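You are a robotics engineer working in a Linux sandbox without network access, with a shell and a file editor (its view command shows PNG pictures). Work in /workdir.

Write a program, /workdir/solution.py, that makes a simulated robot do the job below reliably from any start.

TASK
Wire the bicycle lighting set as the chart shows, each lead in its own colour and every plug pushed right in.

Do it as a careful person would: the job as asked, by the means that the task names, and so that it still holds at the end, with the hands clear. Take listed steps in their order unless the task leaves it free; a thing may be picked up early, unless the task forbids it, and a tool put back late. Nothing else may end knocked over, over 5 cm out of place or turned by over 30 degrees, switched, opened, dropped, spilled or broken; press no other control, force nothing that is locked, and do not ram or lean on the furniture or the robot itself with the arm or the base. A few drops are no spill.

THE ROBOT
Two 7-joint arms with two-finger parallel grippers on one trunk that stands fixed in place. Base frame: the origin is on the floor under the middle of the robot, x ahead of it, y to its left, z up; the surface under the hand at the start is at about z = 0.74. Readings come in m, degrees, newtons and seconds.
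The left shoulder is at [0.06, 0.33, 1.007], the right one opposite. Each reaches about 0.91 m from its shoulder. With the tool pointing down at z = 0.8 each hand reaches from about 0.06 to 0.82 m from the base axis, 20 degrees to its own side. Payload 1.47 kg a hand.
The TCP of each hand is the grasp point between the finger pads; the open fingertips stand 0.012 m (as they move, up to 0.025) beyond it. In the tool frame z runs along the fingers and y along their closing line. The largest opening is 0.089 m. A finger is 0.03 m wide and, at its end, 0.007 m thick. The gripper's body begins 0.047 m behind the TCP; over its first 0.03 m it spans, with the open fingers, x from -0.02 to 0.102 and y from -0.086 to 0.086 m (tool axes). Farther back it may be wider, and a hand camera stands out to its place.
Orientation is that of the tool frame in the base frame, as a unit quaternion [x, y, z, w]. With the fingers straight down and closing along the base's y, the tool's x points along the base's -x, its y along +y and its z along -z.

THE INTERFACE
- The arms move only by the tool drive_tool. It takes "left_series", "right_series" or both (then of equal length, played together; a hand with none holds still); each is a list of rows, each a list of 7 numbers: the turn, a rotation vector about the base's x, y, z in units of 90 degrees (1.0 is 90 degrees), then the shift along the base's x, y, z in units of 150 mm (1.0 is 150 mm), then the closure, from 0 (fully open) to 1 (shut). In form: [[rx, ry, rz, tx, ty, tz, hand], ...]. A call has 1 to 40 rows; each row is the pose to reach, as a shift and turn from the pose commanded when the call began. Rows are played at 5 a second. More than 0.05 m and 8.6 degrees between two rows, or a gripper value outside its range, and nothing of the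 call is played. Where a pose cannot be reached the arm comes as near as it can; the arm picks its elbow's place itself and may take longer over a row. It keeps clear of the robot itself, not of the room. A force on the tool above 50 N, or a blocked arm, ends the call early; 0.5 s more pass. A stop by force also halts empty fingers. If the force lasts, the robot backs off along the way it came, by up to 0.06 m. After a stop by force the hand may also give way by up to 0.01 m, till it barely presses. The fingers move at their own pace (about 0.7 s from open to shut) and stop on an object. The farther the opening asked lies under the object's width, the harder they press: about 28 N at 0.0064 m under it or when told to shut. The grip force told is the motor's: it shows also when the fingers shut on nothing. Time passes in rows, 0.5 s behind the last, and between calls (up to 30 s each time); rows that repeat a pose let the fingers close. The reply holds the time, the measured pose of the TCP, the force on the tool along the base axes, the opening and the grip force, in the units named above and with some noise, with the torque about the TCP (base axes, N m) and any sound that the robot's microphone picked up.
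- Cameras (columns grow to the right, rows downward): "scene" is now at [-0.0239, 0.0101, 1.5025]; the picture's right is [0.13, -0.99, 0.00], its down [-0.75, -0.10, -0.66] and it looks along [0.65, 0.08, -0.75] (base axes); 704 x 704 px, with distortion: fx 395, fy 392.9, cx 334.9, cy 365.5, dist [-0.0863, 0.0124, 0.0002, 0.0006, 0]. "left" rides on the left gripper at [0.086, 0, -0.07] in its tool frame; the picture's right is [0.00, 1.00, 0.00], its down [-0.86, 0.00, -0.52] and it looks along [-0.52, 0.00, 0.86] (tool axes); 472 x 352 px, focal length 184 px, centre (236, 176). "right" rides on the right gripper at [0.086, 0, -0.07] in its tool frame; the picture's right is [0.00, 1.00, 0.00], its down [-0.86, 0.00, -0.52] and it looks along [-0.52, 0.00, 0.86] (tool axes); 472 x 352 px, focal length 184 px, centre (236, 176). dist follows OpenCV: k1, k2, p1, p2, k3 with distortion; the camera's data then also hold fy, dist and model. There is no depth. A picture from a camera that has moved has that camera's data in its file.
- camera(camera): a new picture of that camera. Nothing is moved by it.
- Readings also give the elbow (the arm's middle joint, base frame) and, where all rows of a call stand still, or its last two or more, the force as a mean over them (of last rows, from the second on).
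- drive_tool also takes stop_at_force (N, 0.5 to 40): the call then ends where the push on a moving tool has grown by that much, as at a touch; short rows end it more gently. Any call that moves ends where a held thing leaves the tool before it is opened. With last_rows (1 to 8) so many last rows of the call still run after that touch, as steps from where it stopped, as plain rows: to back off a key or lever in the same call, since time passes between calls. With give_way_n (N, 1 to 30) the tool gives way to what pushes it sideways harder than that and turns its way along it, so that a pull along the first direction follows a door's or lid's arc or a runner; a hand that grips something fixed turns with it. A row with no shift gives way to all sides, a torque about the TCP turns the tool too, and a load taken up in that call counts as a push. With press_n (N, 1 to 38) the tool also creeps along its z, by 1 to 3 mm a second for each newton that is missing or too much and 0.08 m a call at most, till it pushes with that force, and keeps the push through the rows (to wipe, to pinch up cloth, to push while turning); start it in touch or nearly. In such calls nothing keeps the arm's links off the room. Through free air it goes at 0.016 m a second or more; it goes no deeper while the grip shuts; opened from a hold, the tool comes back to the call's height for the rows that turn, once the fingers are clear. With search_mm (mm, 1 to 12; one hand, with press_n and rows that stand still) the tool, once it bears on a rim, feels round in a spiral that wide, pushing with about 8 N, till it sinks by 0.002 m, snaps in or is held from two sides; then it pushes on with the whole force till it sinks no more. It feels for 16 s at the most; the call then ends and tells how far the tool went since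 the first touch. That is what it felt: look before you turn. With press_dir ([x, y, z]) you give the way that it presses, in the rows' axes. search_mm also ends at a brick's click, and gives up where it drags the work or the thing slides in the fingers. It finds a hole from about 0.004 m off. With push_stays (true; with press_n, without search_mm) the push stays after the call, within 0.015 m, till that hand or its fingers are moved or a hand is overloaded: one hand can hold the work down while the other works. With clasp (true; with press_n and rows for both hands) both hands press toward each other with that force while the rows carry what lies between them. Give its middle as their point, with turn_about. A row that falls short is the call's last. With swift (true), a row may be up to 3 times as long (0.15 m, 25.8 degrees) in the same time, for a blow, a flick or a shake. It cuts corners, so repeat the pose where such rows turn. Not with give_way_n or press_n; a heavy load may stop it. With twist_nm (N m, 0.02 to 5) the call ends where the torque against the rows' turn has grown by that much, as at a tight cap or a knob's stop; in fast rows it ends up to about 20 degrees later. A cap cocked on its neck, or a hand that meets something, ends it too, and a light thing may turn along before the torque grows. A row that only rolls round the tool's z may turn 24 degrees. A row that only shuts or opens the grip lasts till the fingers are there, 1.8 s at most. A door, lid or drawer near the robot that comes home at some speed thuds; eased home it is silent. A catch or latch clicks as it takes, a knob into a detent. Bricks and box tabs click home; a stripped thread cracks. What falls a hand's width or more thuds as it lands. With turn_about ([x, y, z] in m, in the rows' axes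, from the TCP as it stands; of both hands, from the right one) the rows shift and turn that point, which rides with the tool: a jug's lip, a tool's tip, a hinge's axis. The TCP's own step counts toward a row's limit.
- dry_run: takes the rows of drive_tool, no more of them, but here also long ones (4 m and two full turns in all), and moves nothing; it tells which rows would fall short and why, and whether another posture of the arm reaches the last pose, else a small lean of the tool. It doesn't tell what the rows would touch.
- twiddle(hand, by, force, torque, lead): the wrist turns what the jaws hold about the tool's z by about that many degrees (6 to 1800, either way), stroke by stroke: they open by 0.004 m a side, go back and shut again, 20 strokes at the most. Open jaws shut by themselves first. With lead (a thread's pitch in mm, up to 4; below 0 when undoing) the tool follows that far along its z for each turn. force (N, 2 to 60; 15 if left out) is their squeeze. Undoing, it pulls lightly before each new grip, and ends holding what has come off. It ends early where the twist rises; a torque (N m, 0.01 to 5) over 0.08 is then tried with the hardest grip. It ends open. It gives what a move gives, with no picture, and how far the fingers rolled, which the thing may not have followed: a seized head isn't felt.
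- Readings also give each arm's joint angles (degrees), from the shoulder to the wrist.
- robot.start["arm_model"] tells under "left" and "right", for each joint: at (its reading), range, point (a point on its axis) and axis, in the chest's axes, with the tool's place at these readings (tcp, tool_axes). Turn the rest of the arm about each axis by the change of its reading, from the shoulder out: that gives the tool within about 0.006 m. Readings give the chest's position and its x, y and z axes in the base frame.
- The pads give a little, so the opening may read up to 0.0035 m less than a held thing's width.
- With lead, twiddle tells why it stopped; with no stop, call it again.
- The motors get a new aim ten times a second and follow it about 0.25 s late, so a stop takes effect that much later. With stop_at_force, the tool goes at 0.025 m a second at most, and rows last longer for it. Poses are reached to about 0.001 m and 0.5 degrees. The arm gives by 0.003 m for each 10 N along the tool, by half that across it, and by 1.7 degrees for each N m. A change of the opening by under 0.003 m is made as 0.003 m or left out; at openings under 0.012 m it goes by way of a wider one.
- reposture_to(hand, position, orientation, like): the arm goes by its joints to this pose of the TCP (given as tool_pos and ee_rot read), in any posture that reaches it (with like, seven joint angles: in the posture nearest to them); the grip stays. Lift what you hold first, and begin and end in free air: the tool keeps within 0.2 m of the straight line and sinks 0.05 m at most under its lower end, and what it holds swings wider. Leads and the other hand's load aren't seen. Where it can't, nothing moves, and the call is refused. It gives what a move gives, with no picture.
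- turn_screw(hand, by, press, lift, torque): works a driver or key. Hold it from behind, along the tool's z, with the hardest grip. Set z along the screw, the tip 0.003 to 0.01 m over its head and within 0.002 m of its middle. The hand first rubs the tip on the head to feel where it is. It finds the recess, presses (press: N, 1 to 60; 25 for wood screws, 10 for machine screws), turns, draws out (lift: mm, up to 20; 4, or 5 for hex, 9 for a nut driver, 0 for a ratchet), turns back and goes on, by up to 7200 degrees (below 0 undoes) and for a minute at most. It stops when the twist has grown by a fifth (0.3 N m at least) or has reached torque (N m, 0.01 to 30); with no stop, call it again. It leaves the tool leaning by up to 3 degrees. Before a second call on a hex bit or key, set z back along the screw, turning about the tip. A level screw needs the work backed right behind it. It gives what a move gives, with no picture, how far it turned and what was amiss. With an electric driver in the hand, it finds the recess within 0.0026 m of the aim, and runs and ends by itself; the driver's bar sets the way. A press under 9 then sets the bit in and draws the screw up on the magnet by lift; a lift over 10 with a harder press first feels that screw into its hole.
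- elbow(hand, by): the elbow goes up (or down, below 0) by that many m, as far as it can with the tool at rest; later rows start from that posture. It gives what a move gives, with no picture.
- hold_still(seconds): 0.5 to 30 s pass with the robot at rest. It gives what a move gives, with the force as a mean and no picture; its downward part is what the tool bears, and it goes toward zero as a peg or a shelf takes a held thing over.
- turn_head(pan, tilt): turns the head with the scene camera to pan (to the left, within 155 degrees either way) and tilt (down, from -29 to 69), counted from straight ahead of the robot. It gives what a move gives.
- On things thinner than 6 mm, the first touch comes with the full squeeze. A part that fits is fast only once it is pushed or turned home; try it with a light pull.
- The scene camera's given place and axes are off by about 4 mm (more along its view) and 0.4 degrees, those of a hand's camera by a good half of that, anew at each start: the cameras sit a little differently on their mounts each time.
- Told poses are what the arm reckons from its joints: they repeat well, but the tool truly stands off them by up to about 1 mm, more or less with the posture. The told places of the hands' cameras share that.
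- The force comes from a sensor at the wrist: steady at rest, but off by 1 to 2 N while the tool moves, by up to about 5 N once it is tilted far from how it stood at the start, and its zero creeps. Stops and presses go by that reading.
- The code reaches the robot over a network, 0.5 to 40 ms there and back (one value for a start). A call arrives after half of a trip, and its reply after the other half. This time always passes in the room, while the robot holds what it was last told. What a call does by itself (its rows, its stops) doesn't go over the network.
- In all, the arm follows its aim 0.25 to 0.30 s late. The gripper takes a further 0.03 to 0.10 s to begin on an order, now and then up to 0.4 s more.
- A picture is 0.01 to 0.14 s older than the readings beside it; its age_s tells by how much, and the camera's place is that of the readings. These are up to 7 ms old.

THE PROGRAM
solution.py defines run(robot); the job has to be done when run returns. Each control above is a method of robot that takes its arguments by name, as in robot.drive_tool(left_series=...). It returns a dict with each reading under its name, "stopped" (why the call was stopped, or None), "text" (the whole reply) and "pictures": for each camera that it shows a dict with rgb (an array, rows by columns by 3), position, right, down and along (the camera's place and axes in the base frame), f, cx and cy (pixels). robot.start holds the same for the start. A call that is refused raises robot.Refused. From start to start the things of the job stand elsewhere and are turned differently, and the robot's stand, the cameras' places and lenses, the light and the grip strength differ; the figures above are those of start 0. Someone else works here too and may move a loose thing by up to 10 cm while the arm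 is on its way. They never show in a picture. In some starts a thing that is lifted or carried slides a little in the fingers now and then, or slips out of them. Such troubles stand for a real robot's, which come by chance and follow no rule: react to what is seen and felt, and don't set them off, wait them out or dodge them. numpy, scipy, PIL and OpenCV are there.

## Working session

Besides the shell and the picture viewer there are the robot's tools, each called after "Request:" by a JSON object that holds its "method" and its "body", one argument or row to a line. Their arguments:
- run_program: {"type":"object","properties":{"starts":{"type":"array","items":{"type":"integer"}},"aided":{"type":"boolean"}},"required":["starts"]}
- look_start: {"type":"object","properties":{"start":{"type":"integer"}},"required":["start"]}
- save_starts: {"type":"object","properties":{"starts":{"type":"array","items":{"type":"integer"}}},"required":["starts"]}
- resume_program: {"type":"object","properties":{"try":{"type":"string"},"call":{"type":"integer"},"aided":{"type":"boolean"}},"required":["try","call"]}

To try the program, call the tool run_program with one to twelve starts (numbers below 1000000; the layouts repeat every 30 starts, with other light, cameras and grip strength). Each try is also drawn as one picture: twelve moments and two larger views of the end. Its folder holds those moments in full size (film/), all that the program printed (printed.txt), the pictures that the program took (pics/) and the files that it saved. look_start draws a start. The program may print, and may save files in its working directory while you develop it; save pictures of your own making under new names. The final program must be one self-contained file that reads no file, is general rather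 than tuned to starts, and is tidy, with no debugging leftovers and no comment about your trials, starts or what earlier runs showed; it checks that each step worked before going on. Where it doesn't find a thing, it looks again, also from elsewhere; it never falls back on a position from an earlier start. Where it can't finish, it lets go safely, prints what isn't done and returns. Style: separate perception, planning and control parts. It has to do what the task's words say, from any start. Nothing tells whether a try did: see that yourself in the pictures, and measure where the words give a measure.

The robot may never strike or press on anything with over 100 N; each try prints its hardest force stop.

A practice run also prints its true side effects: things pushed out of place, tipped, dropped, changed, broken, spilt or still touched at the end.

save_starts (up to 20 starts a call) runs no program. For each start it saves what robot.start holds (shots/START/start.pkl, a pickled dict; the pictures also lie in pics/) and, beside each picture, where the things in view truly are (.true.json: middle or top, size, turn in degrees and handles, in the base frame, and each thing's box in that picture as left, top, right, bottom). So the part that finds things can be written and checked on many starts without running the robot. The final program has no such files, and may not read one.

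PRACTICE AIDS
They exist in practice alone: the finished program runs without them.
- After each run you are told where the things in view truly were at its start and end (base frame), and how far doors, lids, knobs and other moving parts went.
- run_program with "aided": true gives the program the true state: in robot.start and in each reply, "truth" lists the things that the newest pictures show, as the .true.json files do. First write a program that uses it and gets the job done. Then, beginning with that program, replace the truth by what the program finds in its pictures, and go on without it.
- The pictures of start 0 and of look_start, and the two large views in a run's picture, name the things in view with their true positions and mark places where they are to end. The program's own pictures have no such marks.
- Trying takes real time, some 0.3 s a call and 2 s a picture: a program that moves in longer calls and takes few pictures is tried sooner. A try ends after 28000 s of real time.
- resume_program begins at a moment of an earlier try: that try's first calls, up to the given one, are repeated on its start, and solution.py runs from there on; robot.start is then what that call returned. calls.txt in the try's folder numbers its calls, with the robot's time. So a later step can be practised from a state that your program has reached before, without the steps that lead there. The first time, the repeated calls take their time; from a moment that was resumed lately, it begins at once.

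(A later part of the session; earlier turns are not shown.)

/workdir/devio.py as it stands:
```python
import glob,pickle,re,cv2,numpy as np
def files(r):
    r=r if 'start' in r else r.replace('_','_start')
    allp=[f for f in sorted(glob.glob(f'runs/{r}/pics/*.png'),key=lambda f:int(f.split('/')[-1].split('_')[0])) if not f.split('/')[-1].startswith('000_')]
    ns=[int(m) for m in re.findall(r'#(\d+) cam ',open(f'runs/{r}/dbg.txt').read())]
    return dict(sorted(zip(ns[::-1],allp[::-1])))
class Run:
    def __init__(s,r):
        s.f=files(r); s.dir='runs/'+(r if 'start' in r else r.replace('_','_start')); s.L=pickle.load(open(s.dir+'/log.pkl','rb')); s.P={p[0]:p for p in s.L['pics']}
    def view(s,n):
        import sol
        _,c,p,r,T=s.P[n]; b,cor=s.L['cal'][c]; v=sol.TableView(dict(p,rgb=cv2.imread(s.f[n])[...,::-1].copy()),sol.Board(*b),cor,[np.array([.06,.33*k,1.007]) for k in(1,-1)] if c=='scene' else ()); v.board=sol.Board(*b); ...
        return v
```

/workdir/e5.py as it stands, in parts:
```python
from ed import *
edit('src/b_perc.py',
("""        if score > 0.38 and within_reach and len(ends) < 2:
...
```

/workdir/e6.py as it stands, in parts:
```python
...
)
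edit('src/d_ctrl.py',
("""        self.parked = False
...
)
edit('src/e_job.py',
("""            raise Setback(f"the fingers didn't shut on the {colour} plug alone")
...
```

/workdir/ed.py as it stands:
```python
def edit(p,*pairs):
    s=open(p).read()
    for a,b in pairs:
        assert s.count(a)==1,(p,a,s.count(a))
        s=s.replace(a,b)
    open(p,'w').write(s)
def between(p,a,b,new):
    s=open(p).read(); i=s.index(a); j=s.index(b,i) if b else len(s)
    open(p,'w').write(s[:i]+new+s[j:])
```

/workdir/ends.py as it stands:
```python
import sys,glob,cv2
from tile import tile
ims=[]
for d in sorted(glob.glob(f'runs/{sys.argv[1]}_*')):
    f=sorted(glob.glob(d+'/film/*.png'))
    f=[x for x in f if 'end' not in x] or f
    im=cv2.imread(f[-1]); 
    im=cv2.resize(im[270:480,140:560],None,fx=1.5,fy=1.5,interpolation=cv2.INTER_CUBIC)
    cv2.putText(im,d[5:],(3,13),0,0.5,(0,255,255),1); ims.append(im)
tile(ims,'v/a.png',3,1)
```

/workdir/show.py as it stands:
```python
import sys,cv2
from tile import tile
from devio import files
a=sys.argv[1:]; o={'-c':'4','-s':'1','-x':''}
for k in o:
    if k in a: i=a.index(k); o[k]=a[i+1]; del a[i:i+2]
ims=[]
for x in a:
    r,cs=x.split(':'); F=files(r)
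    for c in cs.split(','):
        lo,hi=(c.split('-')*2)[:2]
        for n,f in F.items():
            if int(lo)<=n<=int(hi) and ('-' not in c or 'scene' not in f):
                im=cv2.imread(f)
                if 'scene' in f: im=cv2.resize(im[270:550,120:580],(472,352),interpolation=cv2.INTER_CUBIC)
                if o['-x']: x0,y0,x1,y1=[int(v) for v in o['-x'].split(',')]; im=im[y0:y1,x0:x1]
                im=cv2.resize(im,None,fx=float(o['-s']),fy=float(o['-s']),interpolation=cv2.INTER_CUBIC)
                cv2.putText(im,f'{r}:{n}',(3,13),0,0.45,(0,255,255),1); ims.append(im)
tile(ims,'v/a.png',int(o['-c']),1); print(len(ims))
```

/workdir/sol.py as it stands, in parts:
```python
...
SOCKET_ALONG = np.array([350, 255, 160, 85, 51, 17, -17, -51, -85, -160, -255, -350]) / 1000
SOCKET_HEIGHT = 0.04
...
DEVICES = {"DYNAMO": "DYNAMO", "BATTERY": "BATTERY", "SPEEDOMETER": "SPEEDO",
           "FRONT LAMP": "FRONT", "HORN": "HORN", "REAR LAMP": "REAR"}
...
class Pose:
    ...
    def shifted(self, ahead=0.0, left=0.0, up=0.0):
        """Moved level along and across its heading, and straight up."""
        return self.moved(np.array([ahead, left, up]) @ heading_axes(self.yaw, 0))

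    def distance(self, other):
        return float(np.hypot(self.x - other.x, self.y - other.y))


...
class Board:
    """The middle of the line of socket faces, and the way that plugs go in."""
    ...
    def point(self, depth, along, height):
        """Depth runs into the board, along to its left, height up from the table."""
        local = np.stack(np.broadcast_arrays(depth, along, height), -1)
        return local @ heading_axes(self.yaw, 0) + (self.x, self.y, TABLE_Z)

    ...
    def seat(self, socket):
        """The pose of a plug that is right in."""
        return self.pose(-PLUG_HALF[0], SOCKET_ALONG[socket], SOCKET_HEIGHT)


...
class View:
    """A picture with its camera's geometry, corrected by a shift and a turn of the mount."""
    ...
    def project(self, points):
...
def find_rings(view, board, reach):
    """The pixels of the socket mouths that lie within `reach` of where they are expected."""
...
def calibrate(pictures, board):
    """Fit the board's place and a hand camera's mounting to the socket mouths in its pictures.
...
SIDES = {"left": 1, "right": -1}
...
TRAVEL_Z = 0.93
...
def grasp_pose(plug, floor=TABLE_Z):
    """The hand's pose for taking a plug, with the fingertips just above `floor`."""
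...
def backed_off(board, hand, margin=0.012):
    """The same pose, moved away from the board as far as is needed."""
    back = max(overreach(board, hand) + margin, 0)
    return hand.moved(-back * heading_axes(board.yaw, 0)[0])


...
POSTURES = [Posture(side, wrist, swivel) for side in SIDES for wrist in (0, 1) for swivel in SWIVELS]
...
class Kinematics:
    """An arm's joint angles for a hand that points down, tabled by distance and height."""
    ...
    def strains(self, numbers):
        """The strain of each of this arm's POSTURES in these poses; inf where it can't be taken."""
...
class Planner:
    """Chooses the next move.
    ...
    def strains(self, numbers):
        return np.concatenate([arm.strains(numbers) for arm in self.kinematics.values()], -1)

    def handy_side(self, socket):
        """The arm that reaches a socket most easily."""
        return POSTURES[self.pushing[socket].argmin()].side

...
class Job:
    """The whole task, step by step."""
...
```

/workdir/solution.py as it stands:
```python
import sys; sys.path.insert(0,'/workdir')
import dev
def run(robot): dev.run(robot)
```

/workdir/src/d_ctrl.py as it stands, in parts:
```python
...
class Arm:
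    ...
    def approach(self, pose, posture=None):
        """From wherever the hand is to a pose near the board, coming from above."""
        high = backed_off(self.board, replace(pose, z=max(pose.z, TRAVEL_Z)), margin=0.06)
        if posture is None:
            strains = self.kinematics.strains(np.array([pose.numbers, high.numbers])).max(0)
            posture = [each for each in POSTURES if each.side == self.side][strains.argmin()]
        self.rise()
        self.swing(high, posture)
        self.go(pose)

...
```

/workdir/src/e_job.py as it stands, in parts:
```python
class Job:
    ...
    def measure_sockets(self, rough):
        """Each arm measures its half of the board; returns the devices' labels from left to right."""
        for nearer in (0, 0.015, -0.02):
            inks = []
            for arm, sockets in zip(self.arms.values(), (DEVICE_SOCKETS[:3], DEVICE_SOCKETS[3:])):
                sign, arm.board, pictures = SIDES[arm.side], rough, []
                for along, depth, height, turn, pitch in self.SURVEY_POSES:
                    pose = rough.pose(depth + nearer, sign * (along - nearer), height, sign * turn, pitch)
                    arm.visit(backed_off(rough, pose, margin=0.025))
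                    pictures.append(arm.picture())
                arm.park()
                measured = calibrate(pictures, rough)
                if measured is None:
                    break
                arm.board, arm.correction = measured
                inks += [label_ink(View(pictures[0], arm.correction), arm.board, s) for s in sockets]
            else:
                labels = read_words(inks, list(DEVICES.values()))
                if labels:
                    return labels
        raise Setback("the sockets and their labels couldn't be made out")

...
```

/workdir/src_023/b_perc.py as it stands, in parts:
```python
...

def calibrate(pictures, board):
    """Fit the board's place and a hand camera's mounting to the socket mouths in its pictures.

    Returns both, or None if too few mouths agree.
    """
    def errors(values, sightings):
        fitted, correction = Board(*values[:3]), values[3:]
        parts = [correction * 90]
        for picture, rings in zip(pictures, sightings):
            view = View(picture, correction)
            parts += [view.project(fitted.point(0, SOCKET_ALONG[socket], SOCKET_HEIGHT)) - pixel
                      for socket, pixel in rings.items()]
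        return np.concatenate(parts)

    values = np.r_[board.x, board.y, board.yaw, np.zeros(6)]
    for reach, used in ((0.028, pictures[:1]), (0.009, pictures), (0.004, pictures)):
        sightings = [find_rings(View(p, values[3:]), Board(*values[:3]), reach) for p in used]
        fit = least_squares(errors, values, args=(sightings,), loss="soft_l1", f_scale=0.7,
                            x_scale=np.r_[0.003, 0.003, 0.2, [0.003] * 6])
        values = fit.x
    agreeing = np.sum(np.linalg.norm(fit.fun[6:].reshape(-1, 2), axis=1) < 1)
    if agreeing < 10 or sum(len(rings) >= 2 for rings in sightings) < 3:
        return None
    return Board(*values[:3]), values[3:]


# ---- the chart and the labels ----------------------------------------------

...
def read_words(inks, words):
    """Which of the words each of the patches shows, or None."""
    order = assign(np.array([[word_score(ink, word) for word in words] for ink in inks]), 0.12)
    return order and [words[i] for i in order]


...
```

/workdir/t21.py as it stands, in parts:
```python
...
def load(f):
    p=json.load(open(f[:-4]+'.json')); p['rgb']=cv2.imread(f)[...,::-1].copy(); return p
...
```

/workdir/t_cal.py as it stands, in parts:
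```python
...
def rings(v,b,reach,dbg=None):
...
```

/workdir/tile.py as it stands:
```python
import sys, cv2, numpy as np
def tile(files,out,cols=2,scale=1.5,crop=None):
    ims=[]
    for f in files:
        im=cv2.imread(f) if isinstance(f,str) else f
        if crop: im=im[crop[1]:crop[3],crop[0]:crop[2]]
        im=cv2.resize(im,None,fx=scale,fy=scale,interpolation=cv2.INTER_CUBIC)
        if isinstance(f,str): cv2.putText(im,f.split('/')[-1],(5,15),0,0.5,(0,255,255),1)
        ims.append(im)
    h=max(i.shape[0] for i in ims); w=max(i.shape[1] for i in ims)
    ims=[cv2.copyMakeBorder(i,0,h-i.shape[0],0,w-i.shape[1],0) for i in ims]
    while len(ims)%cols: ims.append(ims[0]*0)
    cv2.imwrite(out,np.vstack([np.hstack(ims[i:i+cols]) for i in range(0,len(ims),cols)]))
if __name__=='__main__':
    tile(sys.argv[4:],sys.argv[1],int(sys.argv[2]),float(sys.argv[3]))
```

View /workdir/v/a.png

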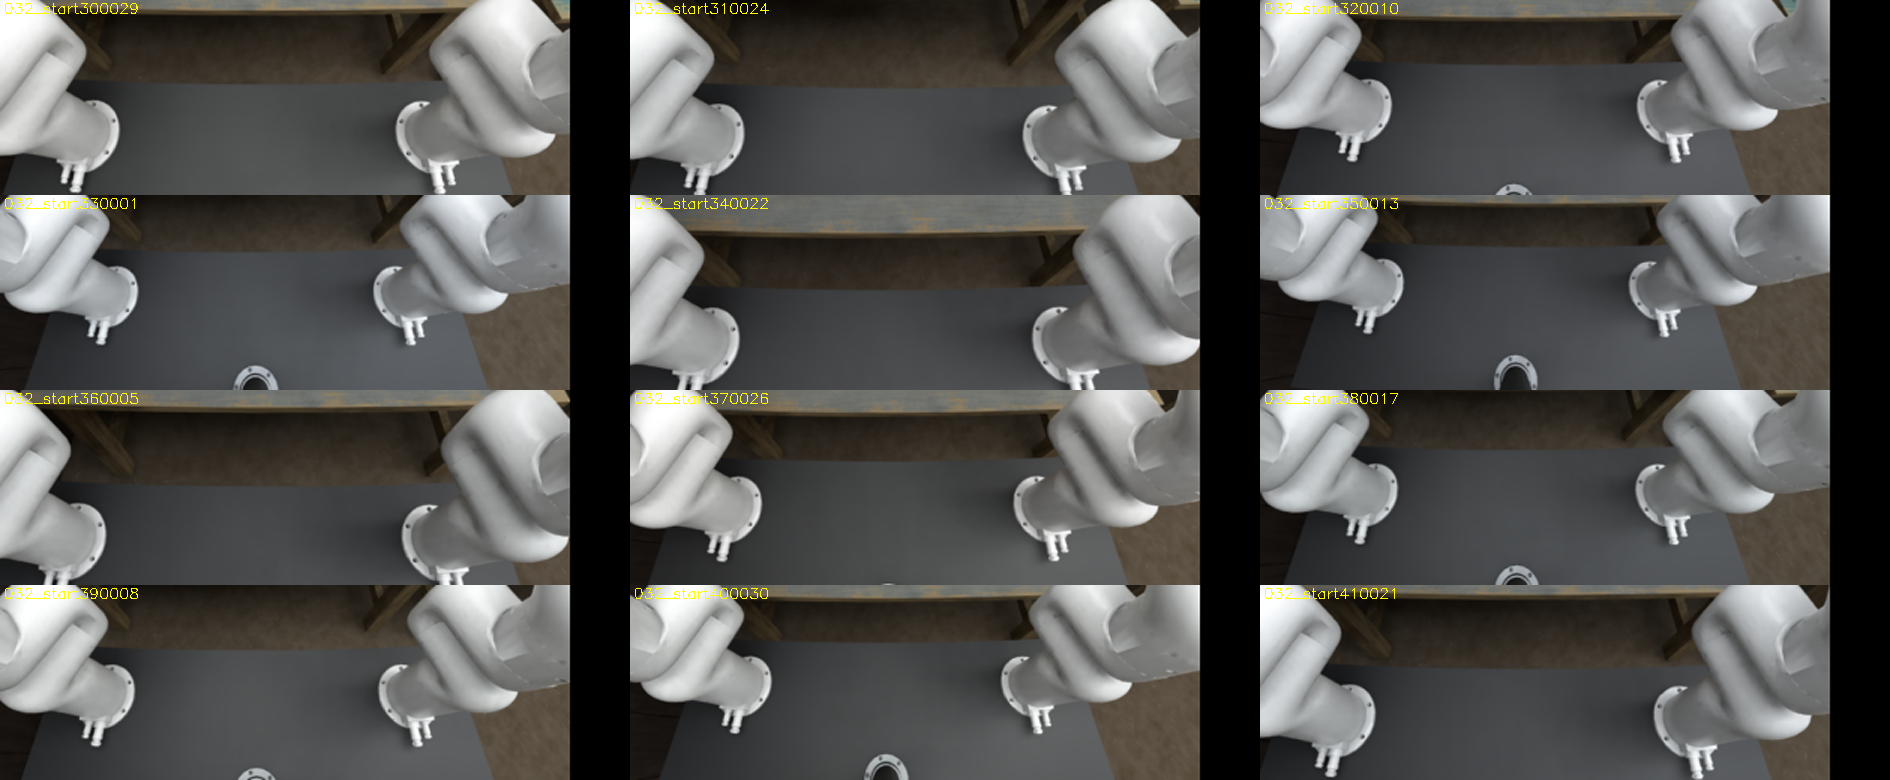

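```bash
cd /workdir; python -c "
import cv2;print(cv2.imread('runs/032_start320010/film/11_1515s.png').shape)"; sed -i 's/im\[270:480,140:560\],None,fx=1.5,fy=1.5/im[150:290,80:385],None,fx=2,fy=2/' ends.py; python ends.py 032; cp v/a.png v/b.png; grep -n "cam \|calibrate\|>>> chart: 1" runs/032_start370026/dbg.txt | head -40 | cut -c1-120; grep -B4 "seating_gap.*red" runs/032_start320010/dbg.txt | cut -c1-150
```

```text
(400, 640, 3)
4:  #4 cam scene
8:  #8 cam left
12:  #12 cam left
16:  #16 cam left
20:  #20 cam left
23:calibrate [[pic, pic, pic, pic], Board(598.0,-106.0,0.00)] -> None 
27:  #26 cam left
31:  #30 cam left
35:  #34 cam left
39:  #38 cam left
42:calibrate [[pic, pic, pic, pic], Board(598.0,-106.0,0.00)] -> [Board(610.4,-134.4,0.05), [-0.0006 -0.0007 -0.0006  0.
46:  #44 cam right
50:  #48 cam right
54:  #52 cam right
58:  #56 cam right
61:calibrate [[pic, pic, pic, pic], Board(598.0,-106.0,0.00)] -> [Board(610.1,-100.0,0.01), [-0.0016 -0.001  -0.0018  0.
65:  #62 cam left
69:  #66 cam left
73:  #70 cam left
77:  #74 cam left
80:calibrate [[pic, pic, pic, pic], Board(598.0,-106.0,0.00)] -> [Board(610.6,-100.0,0.05), [-0.001  -0.0004 -0.0007  0.
84:  #80 cam right
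88:  #84 cam right
92:  #88 cam right
96:  #92 cam right
99:calibrate [[pic, pic, pic, pic], Board(598.0,-106.0,0.00)] -> [Board(610.4,-99.9,-0.05), [-0.0019 -0.0005 -0.0018  0.
100:>>> chart: 1 - red - DYNAMO
106:  #95 cam scene
114:  #100 cam left
118:  #104 cam left
121:  #107 cam left
145:  #126 cam left
150:  #129 cam scene
158:  #134 cam left
162:  #138 cam left
165:  #141 cam left
188:  #159 cam left
193:  #162 cam scene
201:  #167 cam right
205:  #171 cam right
  #366 t800 drive l  p [589.2, 400.8, 801.3] F [-0.1, 0.5, 0.2] w 22.0 J [-55, 33, 50, 117, -162]  
  #367 t803 drive l {'stop_': 4} p [589.5, 399.7, 861.7] F [-0.1, 0.6, 0.2] w 22.0 J [-60, 27, 57, 116, -168]  
  #368 t805 hold_ r  p [440.5, -599.0, 959.8] F [0.8, 0.3, 0.2] w 22.0 J [-69, -5, 34, 124, -150]  
  #369 cam left
seating_gap [V369, red, (593.5,400.4,780.0 y0.0 p0.0)] -> -0.00075 
--
  #448 t943 drive r  p [591.5, 133.1, 801.6] F [0.6, 0.1, 0.2] w 22.0 J [29, 58, 24, 62, -126]  
  #449 t947 drive r {'stop_': 4} p [590.8, 135.0, 861.3] F [0.6, 0.2, 0.2] w 22.0 J [30, 54, 25, 57, -127]  
  #450 t948 hold_ r  p [590.8, 135.0, 861.2] F [0.7, 0.2, 0.2] w 22.0 J [30, 54, 25, 57, -127]  
  #451 cam right
seating_gap [V451, red, (593.4,133.7,780.0 y0.2 p0.0)] -> -0.002 
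--
  #706 t1461 repos l {'like': [31, -3, -40, 128, -3, 55, -187]} p [522.1, 400.4, 930.5] F [-0.2, 0.8, 0.3] w 22.0 J [75, -15, -81, 127, -174]  
  #707 t1462 drive l  p [587.2, 400.4, 860.8] F [-0.2, 0.6, 0.5] w 22.0 J [115, -31, -117, 116, -163]  
  #708 t1464 hold_ r  p [440.8, -599.5, 959.8] F [1.1, -0.2, 0.5] w 22.0 J [-70, -5, 35, 124, -150]  
  #709 cam left
seating_gap [V709, red, (593.5,400.4,780.0 y0.0 p0.0)] -> -0.00275 
--
  #718 dry []
  #719 t1472 drive l  p [587.2, 134.9, 861.7] F [-0.1, 0.4, 0.2] w 22.0 J [150, -35, -121, 107, -132]  
  #720 t1473 hold_ r  p [440.9, -599.4, 959.8] F [1.0, -0.2, 0.2] w 22.0 J [-70, -5, 35, 124, -150]  
  #721 cam left
seating_gap [V721, red, (593.7,135.4,780.0 y0.0 p0.0)] -> -0.003 
```

View /workdir/v/b.png

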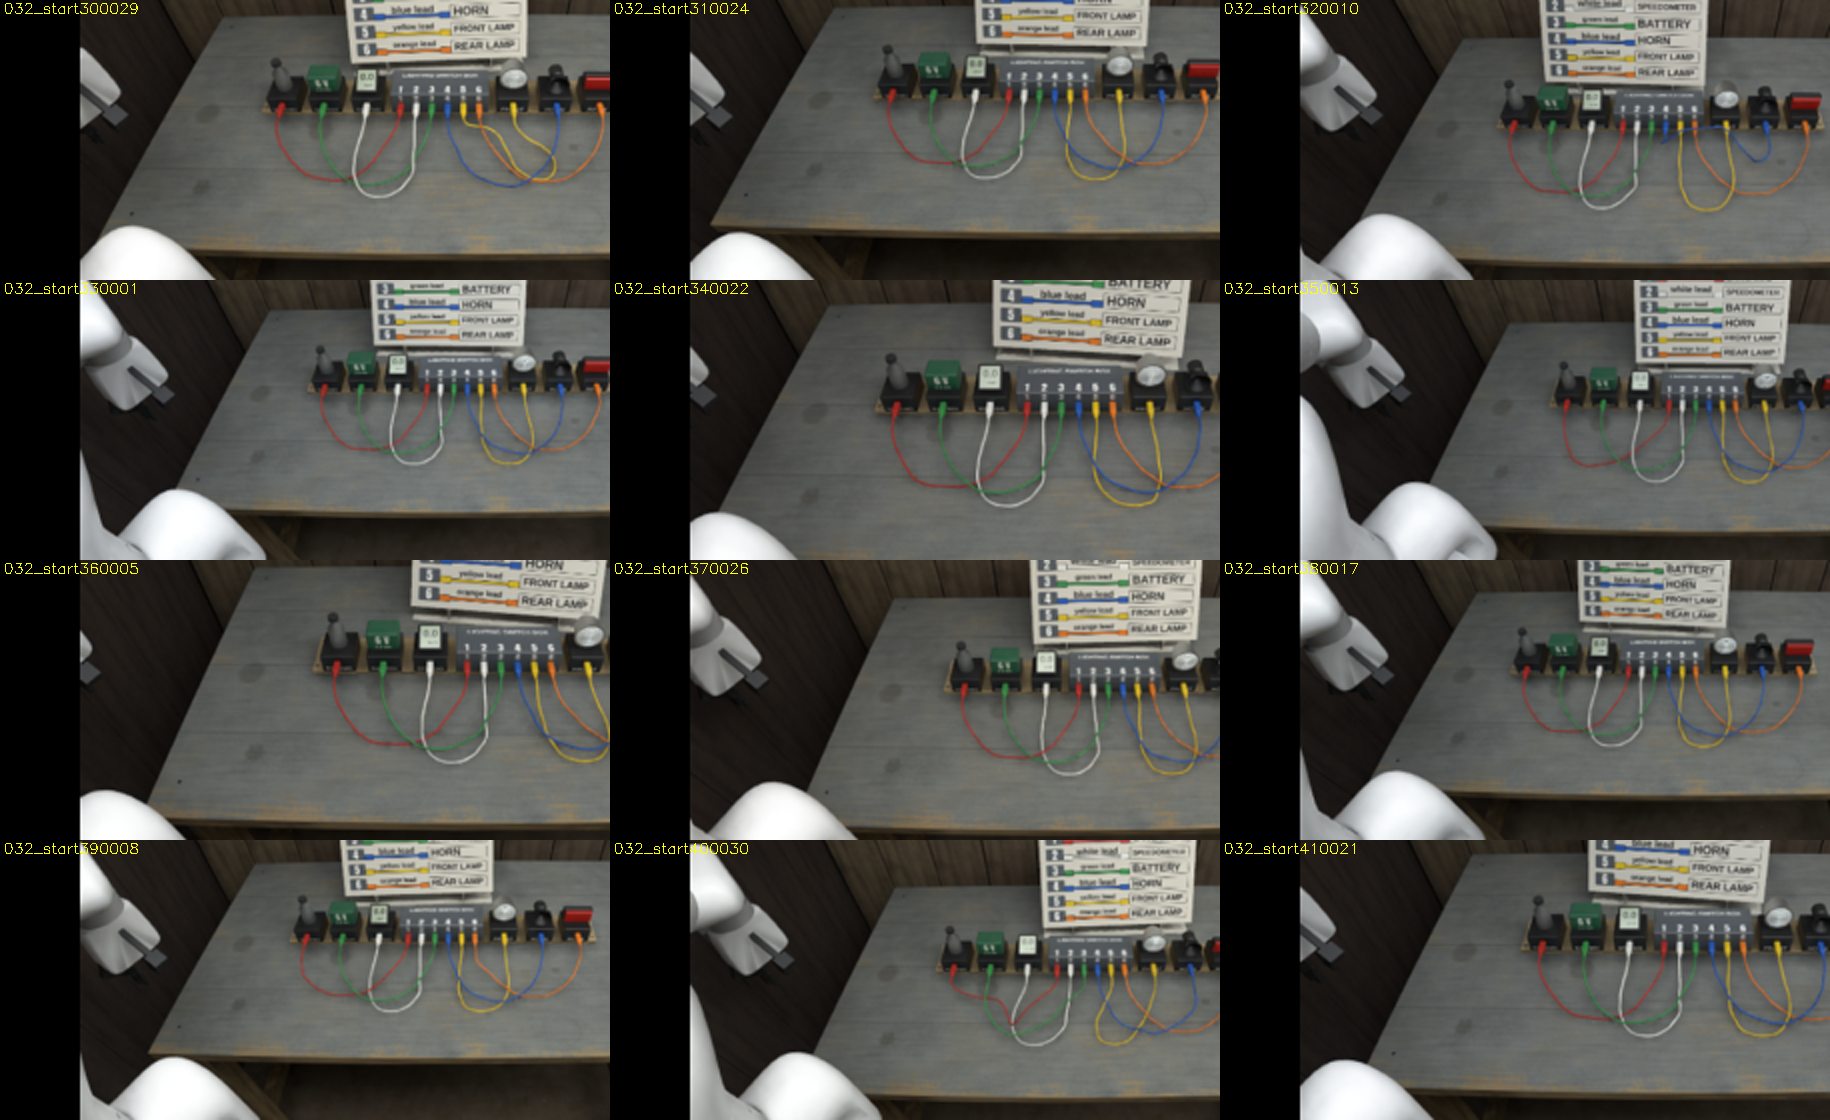

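```bash
cd /workdir; cat > t24.py <<'EOF'
import sol,numpy as np,cv2
from devio import *
from sol import *
R=Run('032_370026'); rough=Board(.598,-.106,0)
for ns in ((8,12,16,20),(26,30,34,38),(62,66,70,74)):
    pics=[dict(R.P[n][2],rgb=cv2.imread(R.f[n])[...,::-1].copy()) for n in ns]
    v=View(pics[0]); rings=find_rings(v,rough,0.028)
    true=Board(.6104,-.1,0)
    print(ns,{s:(p-v.project(true.point(0,SOCKET_ALONG[s],SOCKET_HEIGHT))).round(1).tolist() for s,p in rings.items()})
    print(calibrate(pics,rough))
EOF
python t24.py; python show.py 032_370026:8,26,62 -c 3 -s 1.3
python - <<'EOF'
import glob,re
for f in sorted(glob.glob('/workdir/runs/0[123]*/dbg.txt')):
    if not re.search('/0(14|16|23|32)_',f): continue
    bad=[(m.group(1)) for m in re.finditer(r'#(\d+) t\d+ \w+ \w .*? J \[(-?\d+), (-?\d+), (-?\d+)',open(f).read()) if abs(int(m.group(4)))>95]
    if bad: print(f[14:-8],len(bad),bad[0],bad[-1])
EOF
```

```text
(8, 12, 16, 20) {3: [-31.1, -3.0], 4: [-32.2, -3.3]}
None
(26, 30, 34, 38) {3: [-32.3, -2.9], 4: [-33.9, -3.2]}
(Board(x=np.float64(0.6104142200050241), y=np.float64(-0.13444743407206391), yaw=np.float64(0.04613505499802614)), array([-0.00061697, -0.00072049, -0.0006235 ,  0.00196168,  0.00214487,
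        0.00583216]))
(62, 66, 70, 74) {2: [1.0, -0.7], 3: [1.4, -1.3]}
(Board(x=np.float64(0.6105946147551103), y=np.float64(-0.10001624795424847), yaw=np.float64(0.05329892826954715)), array([-0.00102267, -0.0003724 , -0.00068126,  0.00102008, -0.00103398,
        0.00511125]))
3
014_start3090 35 28 614
014_start3152 14 183 597
014_start3183 15 10 565
014_start3276 11 28 342
014_start3307 1 615 615
016_start219408 14 192 626
016_start40020 24 28 701
016_start51370 15 10 632
016_start553401 2 770 774
023_start120013 2 280 281
023_start135019 16 71 669
023_start240029 4 764 1250
023_start285022 5 341 345
032_start320010 23 28 758
032_start340022 13 223 646
032_start350013 13 10 588
032_start370026 12 46 483
032_start400030 45 172 714
```

View /workdir/v/a.png

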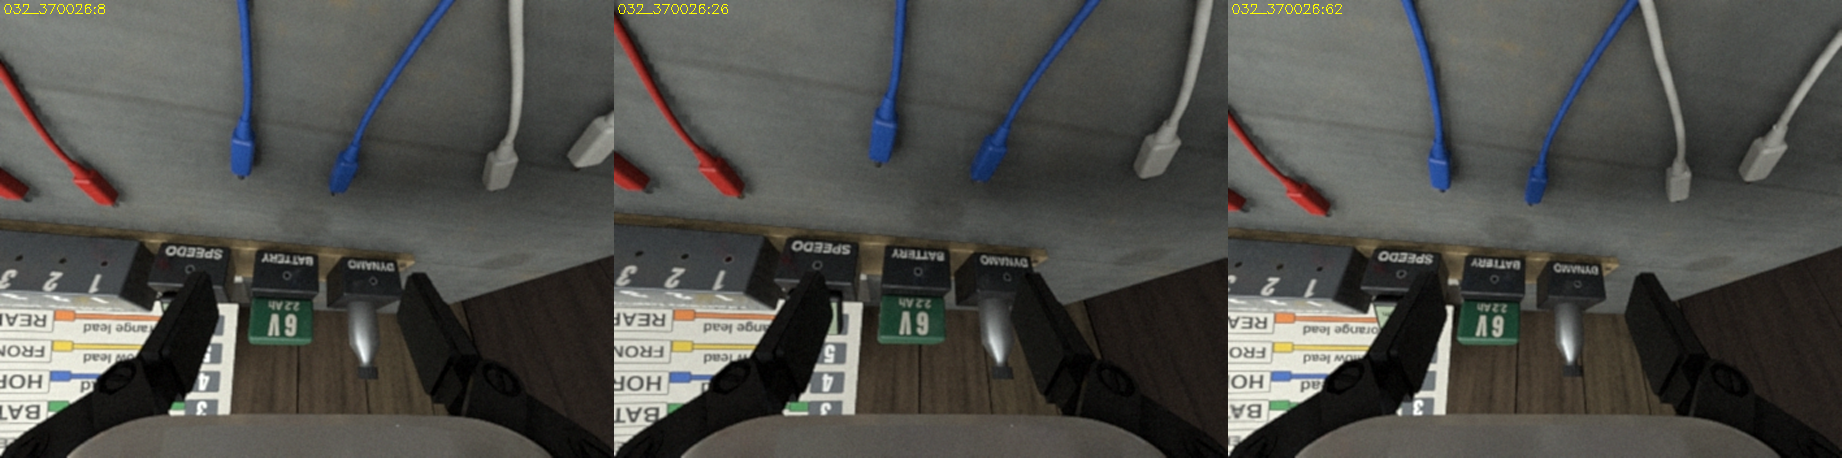

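```bash
cd /workdir; for x in 032_start320010:24:34 032_start350013:5:14 032_start400030:168:176 032_start340022:220:226 032_start370026:41:50 032_start340022:596:602; do IFS=: read r lo hi <<< "$x"; echo == $r; awk -v lo=$lo -v hi=$hi '/^  #/{n=substr($1,2)+0} n>=lo&&n<=hi' runs/$r/dbg.txt | grep -v "hold_\|cam \|dry" | sed 's/F \[.*\] w/w/' | cut -c1-150; done; python - <<'EOF'
import pickle
m=pickle.load(open('/workdir/shots/0/start.pkl','rb'))['arm_model']; print(m['left']['range'])
EOF
```

```text
== 032_start320010
  #24 t44 drive r  p [487.5, -207.1, 839.9] w 88.7 J [-68, -11, 84, 152, -113]  
  #28 t47 drive r  p [516.9, -148.3, 825.4] w 88.7 J [-119, -14, 142, 134, -176]  
  #32 t51 drive r  p [517.4, -47.6, 824.8] w 88.7 J [-102, -31, 134, 113, -104]  
== 032_start350013
  #5 t21 repos l {'like': [7, -20, 20, 153, 9, 46, -151]} p [487.0, 204.2, 930.2] w 88.8 J [-19, -20, 39, 151, -141]  
  #6 t23 drive l  p [487.9, 204.9, 839.9] w 88.8 J [-69, -11, 84, 152, -110]  
  #10 t26 drive l  p [516.4, 144.0, 825.1] w 88.8 J [-120, -14, 144, 133, -176]  
  #14 t30 drive l  p [516.8, 44.5, 825.3] w 88.8 J [-102, -31, 134, 112, -104]  
== 032_start400030
  #168 t277 drive r  p [591.3, -398.0, 803.1] w 22.0 J [-49, 30, 43, 117, -166]  
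  #169 t280 drive r {'stop_': 4} p [589.9, -398.8, 861.2] w 22.0 J [-53, 24, 49, 116, -171]  
seating_gap [V171, orange, (595.9,-398.6,780.0 y0.2 p0.0)] -> -0.00025 
>>> orange plug is in
  #172 t283 drive r  p [524.6, -399.3, 930.6] w 22.0 J [-102, 14, 96, 126, -175]  
  #173 t285 repos r {'like': [-75, -7, 40, 123, 5, 63, -153]} p [440.2, -600.3, 960.7] w 22.0 J [-71, -5, 36, 124, -150]  
survey [] ->  red[[(536.4,51.4,746.5 y-11.2 p0.0), (524.2,-22.4,746.5 y-17.0 p0.0)] [None, None] -- n72] white[[(479.2,322.0,746.5 y25.8 p0.0), (505.7
order [, ] -> [blue, red, white, green] 
shift [, Shift(blue right0/20 (453.3,34.4,742.9 y-127.7 p0.0) end (430.4,-322.9,805.0 y-169.3 p0.0))]
  #175 t294 drive r  p [440.0, -599.9, 959.5] w 14.8 J [-71, -5, 36, 124, -150]  
  #176 t298 repos r {'like': [22, 5, 20, 119, -2, 56, -9]} p [419.6, -8.6, 930.3] w 14.8 J [19, 5, 24, 118, -9]  
== 032_start340022
  #220 t441 drive r {'stop_': 4} p [588.8, -349.6, 861.1] w 22.1 J [-50, 23, 51, 118, -164]  
seating_gap [V222, orange, (595.0,-349.3,780.0 y-0.1 p0.0)] -> -0.00075 
>>> orange plug is in
  #223 t445 drive r  p [523.8, -349.9, 929.8] w 22.1 J [-106, 10, 106, 128, -173]  
  #224 t447 repos r {'like': [-75, -7, 40, 123, 5, 63, -153]} p [439.9, -600.2, 960.4] w 22.1 J [-74, -5, 39, 124, -150]  
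survey [] ->  red[[(525.1,42.0,746.5 y25.8 p0.0), (497.4,102.5,746.5 y29.0 p0.0)] [None, None] -- n73] white[[(490.4,424.0,746.5 y-3.2 p0.0), (485.0,3
order [, ] -> [blue, red, white, green] 
shift [, Shift(blue right0/20 (286.1,106.0,742.0 y-67.9 p0.0) end (300.5,310.5,805.0 y-142.1 p0.0))]
  #226 t454 drive r  p [440.2, -599.9, 960.0] w 15.2 J [-74, -5, 39, 124, -150]  
== 032_start370026
  #41 t66 repos r {'like': [39, -32, -40, 158, -26, 51, -149]} p [492.7, -350.7, 929.7] w 88.8 J [31, -23, -37, 153, -138]  
  #42 t68 drive r  p [492.7, -351.3, 840.1] w 88.8 J [20, -1, -33, 151, -108]  
  #46 t72 drive r  p [523.2, -290.7, 825.2] w 88.8 J [105, -35, -101, 135, -146]  
  #50 t76 drive r  p [515.2, -191.6, 824.9] w 88.8 J [140, -26, -116, 127, -75]  
== 032_start340022
seating_gap [V597, red, (595.3,349.7,780.0 y-0.0 p0.0)] -> -0.00075 
  #599 t1238 drive l  p [588.9, 254.9, 861.3] w 22.1 J [135, -28, -122, 116, -148]  
seating_gap [V601, green, (595.3,254.7,780.0 y-0.0 p0.0)] -> 2.602e-18 
[[-175.0, 175.0], [-116.0, 118.0], [-175.0, 175.0], [-3.0, 181.0], [-175.0, 175.0], [-95.0, 178.0], [-175.0, 175.0]]
```

```bash
cd /workdir; cat > t25.py <<'EOF'
import pickle,numpy as np
from sol import *
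st=pickle.load(open('shots/0/start.pkl','rb')); K={s:Kinematics(st,s) for s in SIDES}
for x in (.61,.66,.71):
  for y in (-.1,-.05,0,.05):
    b=Board(x,y,0); P=Planner(K,b,{}); line=f'{x} {y:5}: '
    for side,sign in SIDES.items():
        along,depth,height,turn,pitch=Job.SURVEY_POSES[0]
        poses=[backed_off(b,b.pose(depth,sign*along,height,sign*turn,pitch),margin=.025)]
        mine=[s for s in range(12) if P.handy_side(s)==side]
        poses.append(grasp_pose(b.seat(mine[0])).shifted(up=.06))
        for pose in poses:
            high=backed_off(b,replace(pose,z=max(pose.z,TRAVEL_Z)),margin=.06)
            lo,hi=K[side].strains(np.array([pose.numbers,high.numbers])); a=np.maximum(lo,hi); c=np.maximum(lo,np.minimum(hi,5))
            f=lambda s:f'{POSTURES[s.argmin()].wrist}/{POSTURES[s.argmin()].swivel}:{s.min():.1f}'
            line+=f'{side[0]} {f(a)}'+(f'->{f(c)}' if np.isinf(a.min()) else '')+'   '
        line+=str(mine)+' | '
    print(line)
EOF
python t25.py
cat > t26.py <<'EOF'
import sol,glob,re,time,sys,numpy as np,cv2
from devio import *
from sol import *
rng=np.random.default_rng(0); tot=bad=none=0; T=0
for d in sorted(glob.glob('runs/0*')):
    if not re.search('/0(14|16|23|32)_',d): continue
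    R=Run(d[5:]); ns=[n for n in sorted(R.P) if R.P[n][1]!='scene']
    for side in SIDES:
        mine=[n for n in ns if R.P[n][1]==side][:4]
        pics=[dict(R.P[n][2],rgb=cv2.imread(R.f[n])[...,::-1].copy()) for n in mine]
        true=Board(*R.L['cal'][side][0])
        for dx in (-.016,-.011,0,.011):
            rough=Board(true.x+dx,true.y+rng.choice([-.007,0,.007]),rng.choice([-.6,0,.6]))
            t=time.time(); m=calibrate(pics,rough); T+=time.time()-t; tot+=1
            if m is None: none+=1; print(d,side,dx,'none')
            elif np.hypot(m[0].x-true.x,m[0].y-true.y)>.0015: bad+=1; print(d,side,dx,'off',round((m[0].x-true.x)*1e3,1),round((m[0].y-true.y)*1e3,1))
print(tot,'none',none,'bad',bad,'s each',T/tot)
EOF
time python t26.py | tail -40
```

```text
0.61  -0.1: l 0/20:0.0   l 0/20:0.8   [0, 1, 2, 3, 4, 5] | r 0/-40:0.7   r 0/20:0.0   [6, 7, 8, 9, 10, 11] | 
0.61 -0.05: l 0/20:0.1   l 0/-40:inf->0/40:5.0   [0, 1, 2, 3, 4, 5, 6, 7] | r 0/-20:0.6   r 0/20:0.0   [8, 9, 10, 11] | 
0.61     0: l 0/0:0.4   l 0/-40:inf->0/58:5.0   [0, 1, 2, 3, 4, 5, 6, 7, 8] | r 0/0:0.4   r 0/20:0.2   [9, 10, 11] | 
0.61  0.05: l 0/-20:0.6   l 0/-40:inf->0/58:5.0   [0, 1, 2, 3, 4, 5, 6, 7, 8, 9] | r 0/20:0.1   r 0/20:0.5   [10, 11] | 
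0.66  -0.1: l 0/20:0.0   l 0/72:0.4   [0, 1, 2, 3, 4] | r 0/-40:0.8   r 0/20:0.0   [5, 6, 7, 8, 9, 10, 11] | 
0.66 -0.05: l 0/20:0.0   l 0/72:0.7   [0, 1, 2, 3, 4, 5] | r 0/-40:0.4   r 0/20:0.0   [6, 7, 8, 9, 10, 11] | 
0.66     0: l 0/0:0.1   l 0/72:1.0   [0, 1, 2, 3, 4, 5, 6, 7] | r 0/0:0.1   r 0/20:0.0   [8, 9, 10, 11] | 
0.66  0.05: l 0/-40:0.4   l 1/-40:1.0   [0, 1, 2, 3, 4, 5, 6, 7, 8] | r 0/20:0.0   r 0/20:0.0   [9, 10, 11] | 
0.71  -0.1: l 0/20:0.0   l 0/58:0.3   [0, 1, 2] | r 0/0:0.9   r 0/20:0.1   [3, 4, 5, 6, 7, 8, 9, 10, 11] | 
0.71 -0.05: l 0/20:0.0   l 0/72:0.4   [0, 1, 2, 3, 4] | r 0/0:0.5   r 0/20:0.0   [5, 6, 7, 8, 9, 10, 11] | 
0.71     0: l 0/20:0.2   l 0/72:0.5   [0, 1, 2, 3, 4, 5] | r 0/20:0.2   r 0/20:0.1   [6, 7, 8, 9, 10, 11] | 
0.71  0.05: l 0/0:0.5   l 1/-40:0.7   [0, 1, 2, 3, 4, 5, 6, 7] | r 0/20:0.0   r 0/20:0.0   [8, 9, 10, 11] | 
runs/014_start3009 right -0.011 none
runs/014_start3121 right -0.016 none
runs/016_start219408 right -0.011 noneTraceback (most recent call last):
  File "/workdir/t26.py", line 11, in <module>
    true=Board(*R.L['cal'][side][0])
TypeError: sol.Board() argument after * must be an iterable, not NoneType

real	0m29.327s
user	0m29.320s
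sys	0m0.112s
```

```bash
cd /workdir; sed -i "s/    R=Run(d\[5:\]); ns=/    R=Run(d[5:])\n    if R.L['cal']['left'][0] is None: continue\n    ns=/" t26.py; (python t26.py > /tmp/before.txt &) ; sleep 3; cat > e7.py <<'EOF'
from ed import *
between('src/b_perc.py','def calibrate(pictures, board):','# ---- the chart and the labels','''def calibrate(pictures, rough):
    """Fit the board's place and a hand camera's mounting to the socket mouths in its pictures.

    One mouth is easily taken for its neighbour, so it begins at several depths and keeps the fit
    that most mouths agree with.  Returns board and mounting, or None if too few agree.
    """
    def errors(values, sightings):
        board, correction = Board(*values[:3]), values[3:]
        parts = [correction * 90]
        for picture, rings in zip(pictures, sightings):
            view = View(picture, correction)
            parts += [view.project(board.point(0, SOCKET_ALONG[socket], SOCKET_HEIGHT)) - pixel
                      for socket, pixel in rings.items()]
        return np.concatenate(parts)

    def fit_from(depth):
        values = np.r_[rough.point(depth, 0, 0)[:2], rough.yaw, np.zeros(6)]
        for reach, used in ((0.028, pictures[:1]), (0.009, pictures), (0.004, pictures)):
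            sightings = [find_rings(View(p, values[3:]), Board(*values[:3]), reach) for p in used]
            fit = least_squares(errors, values, args=(sightings,), loss="soft_l1", f_scale=0.7,
                                x_scale=np.r_[0.003, 0.003, 0.2, [0.003] * 6])
            values = fit.x
        agreeing = np.sum(np.linalg.norm(fit.fun[6:].reshape(-1, 2), axis=1) < 1)
        return agreeing * (sum(len(rings) >= 2 for rings in sightings) >= 3), values

    agreeing, values = max(map(fit_from, (0, 0.008, -0.008, 0.016)), key=lambda fit: fit[0])
    return (Board(*values[:3]), values[3:]) if agreeing >= 10 else None


''')
edit('src/d_ctrl.py',
("""            strains = self.kinematics.strains(np.array([pose.numbers, high.numbers])).max(0)
""","""            there, above = self.kinematics.strains(np.array([pose.numbers, high.numbers]))
            strains = np.maximum(there, np.minimum(above, 5))
"""))
edit('src/e_job.py',
("""                labels = read_words(inks, list(DEVICES.values()))
                if labels:
""","""                labels = read_words(inks, list(DEVICES.values()))
                left, right = (arm.board.seat(0) for arm in self.arms.values())
                if labels and left.distance(right) < 0.012:
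"""))
EOF
PYTHONPATH=. python e7.py; sh build.sh; time python t26.py > /tmp/after.txt; echo BEFORE; cat /tmp/before.txt; echo AFTER; cat /tmp/after.txt
```

```text
BEFORE
runs/014_start3009 right -0.011 none
runs/014_start3121 right -0.016 none
runs/016_start219408 right -0.011 none
runs/016_start664732 right 0.011 none
runs/023_start120013 left -0.016 none
runs/023_start165024 right -0.016 none
runs/023_start165024 right -0.011 none
runs/032_start370026 left -0.011 none
368 none 8 bad 0 s each 0.23417551038057907
AFTER
368 none 0 bad 0 s each 0.8332170384085696
real	5m9.960s
user	5m8.088s
sys	0m0.528s
```

```bash
cd /workdir; cat runs/0{14,16,23,32}_*/dbg.txt | grep ">>> trying" | sed -E 's/(red|green|white|blue|yellow|orange)/C/; s/(left|right)/S/g' | cut -c1-110 | sort | uniq -c | sort -rn; cat runs/0{14,16,23,32}_*/dbg.txt | grep -o "thud\|left the tool\|slip[a-z]*" | sort | uniq -c; python -m pyflakes sol.py 2>&1 | head; awk 'length>110' sol.py; grep -n "#" sol.py | grep -v "# ====\|# ----" | cut -c1-150; wc sol.py
```

```text
     16 >>> trying again: the board and its chart couldn't be made out
     11 >>> trying again: the fingers can't get at the C plug
      9 >>> trying again: the fingers met something beside the C plug
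      8 >>> trying again: something lies close to the C cord
      6 >>> trying again: the C cord isn't where it was seen
      2 >>> trying again: the C plug isn't where it was seen
      2 >>> trying again: the C plug didn't stay in
      1 >>> trying again: the fingers didn't shut on the C plug alone
      1 >>> trying again: the fingers didn't shut on the C cord alone
      1 >>> trying again: the S hand didn't get through (stopped in row 4 (S hand): the force on the tool changed by a
      1 >>> trying again: the C plug didn't go in
      1 thud
python3.13: No module named pyflakes
18:# The parts and their measures
22:TABLE_FRONT = 0.34                  # from the socket faces to the table's edge
25:# Sockets from left to right, as offsets from the middle of the board.
31:# The chart's card: its half sizes, the height of its middle, and how far it leans back.
36:# A device's name in the chart, and the label on its box.
40:# Hue, and chroma relative to the table's brightness, of the coloured leads.
45:PLUG_HALF = np.array([0.015, 0.0065, 0.0065])       # the body's half sizes
47:PLUG_TIP = 0.025                    # from the body's middle to the pin's end
49:# The sleeve and the start of the cord: place on the plug's axis, and radius.
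55:CORD_STEP = 0.006                   # between the points of a traced cord
56:# A lead springs back to a U.  Its left half, from the plug's middle to the bend.
157:# Perception
160:# A ball that holds the housing of a parked arm's shoulder: its middle from the joint, and its radius.
650:    ends: list                      # the poses of its two plugs
651:    sockets: list                   # for each end, the socket that it is in, or None
652:    hidden: list                    # for each end, whether it is only inferred from the cord
695:        at_edge = board.local(plug.position)[0] < 0.01 - TABLE_FRONT    # a cord looks thick there
788:    covered: bool                   # something runs right over it
789:    high: bool                      # something passes beside it, higher than its top
790:    low: bool                       # something lies beside it, lower than its top
823:# Planning
827:HAND_PITCH = 6                      # the hand leans back by this much on a level plug
828:GRIP_BACK = 0.0035                  # so that the fingers end short of the socket's face
829:FINGER_LENGTH = 0.025               # beyond the TCP, with the fingers nearly shut
831:TOUCH_Z = TABLE_Z + FINGER_LENGTH   # the TCP's height when the fingertips are on the table
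833:LET_GO_HEIGHT = 0.04                # a twisted loop that is let go lower down may spring up onto a finger
836:# From a grasp to the poses that show the thing from above and from both sides: ahead, left, up, pitch.
839:# Corners of the hand (ahead, left, up from the TCP) that must stay off the board.
939:    ELBOW_RANGE = (42, 175)         # a straighter or more folded arm is too weak or too cramped
940:    UPRIGHT_RADIUS = 0.44           # nearer in, the upper arm leans back and a wide swivel flips over
942:    SHOULDER_ROOM = 0.24            # kept between a hand and the other arm's shoulder
1020:    place: Pose                     # of the plug or the piece of cord that is gripped
1073:    LONGEST_DRAG = 0.45             # from a socket to the plug that is left on the table
1081:        self.done = []              # the moves that worked
1082:        self.failures = []          # since the last of them: place, and penalty by posture
1083:        self.used_places = []       # where a plug has been put, or couldn't be taken
1221:        costs += abs(wrap(yaw - trailing)) / 50      # else the cord turns the plug back
1294:            off_middle = abs(step * CORD_STEP - CORD_LENGTH / 2)    # the lead then lands less surely
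1334:# Control
1339:NARROW_OPENING = 0.018              # leaves no room for a cord beside the plug
1362:        self.board = self.correction = None     # as this arm measures them
1534:    # Poses for measuring the sockets: along, depth, height, turn outward, pitch.
1539:    MOST_SETBACKS = 8               # in a row, before the sockets are inspected
1540:    RIGHT_IN = 0.0011               # a plug that seems to stand out more is pushed again
1541:    PUSHED_IN = 0.005               # what the camera's error may leave of a gap after that
1548:        self.chart = {}                 # colour: its two sockets
1550:        self.missed = set()             # sockets that a plug has failed to go into
1728:        widest = 0.0145 if crowded else 0.0195      # a plug may lie on its edge
1732:        # Lifted straight up, the pin would take along a cord that passes over it.
1762:                arm.press(inward, force, 1.4)       # the snap comes a little before the stop
 1889 10544 91643 sol.py
```

```bash
cd /workdir; python - <<'EOF'
import ast,re
s=open('sol.py').read(); t=ast.parse(s)
names=[n.name for n in ast.walk(t) if isinstance(n,(ast.FunctionDef,ast.ClassDef))]+[x.id for n in ast.walk(t) if isinstance(n,ast.Assign) for tt in n.targets for x in ast.walk(tt) if isinstance(x,ast.Name)]+[a.asname or a.name for n in ast.walk(t) if isinstance(n,(ast.Import,ast.ImportFrom)) for a in n.names]
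print([n for n in set(names) if len(re.findall(r'\b'+n+r'\b',s))<2])
print(re.findall(r'\b(open\(|pickle|truth|import os|import sys)',s))
EOF
cp sol.py solution.py; cp -r src src_033; python -c "print([n%30 for n in (420012,430034,440025,450016,460007,470028,480020,490011,500032,510029,520014,530000)])"
```

```text
[]
[]
[12, 14, 15, 16, 17, 18, 20, 21, 22, 29, 24, 20]
```

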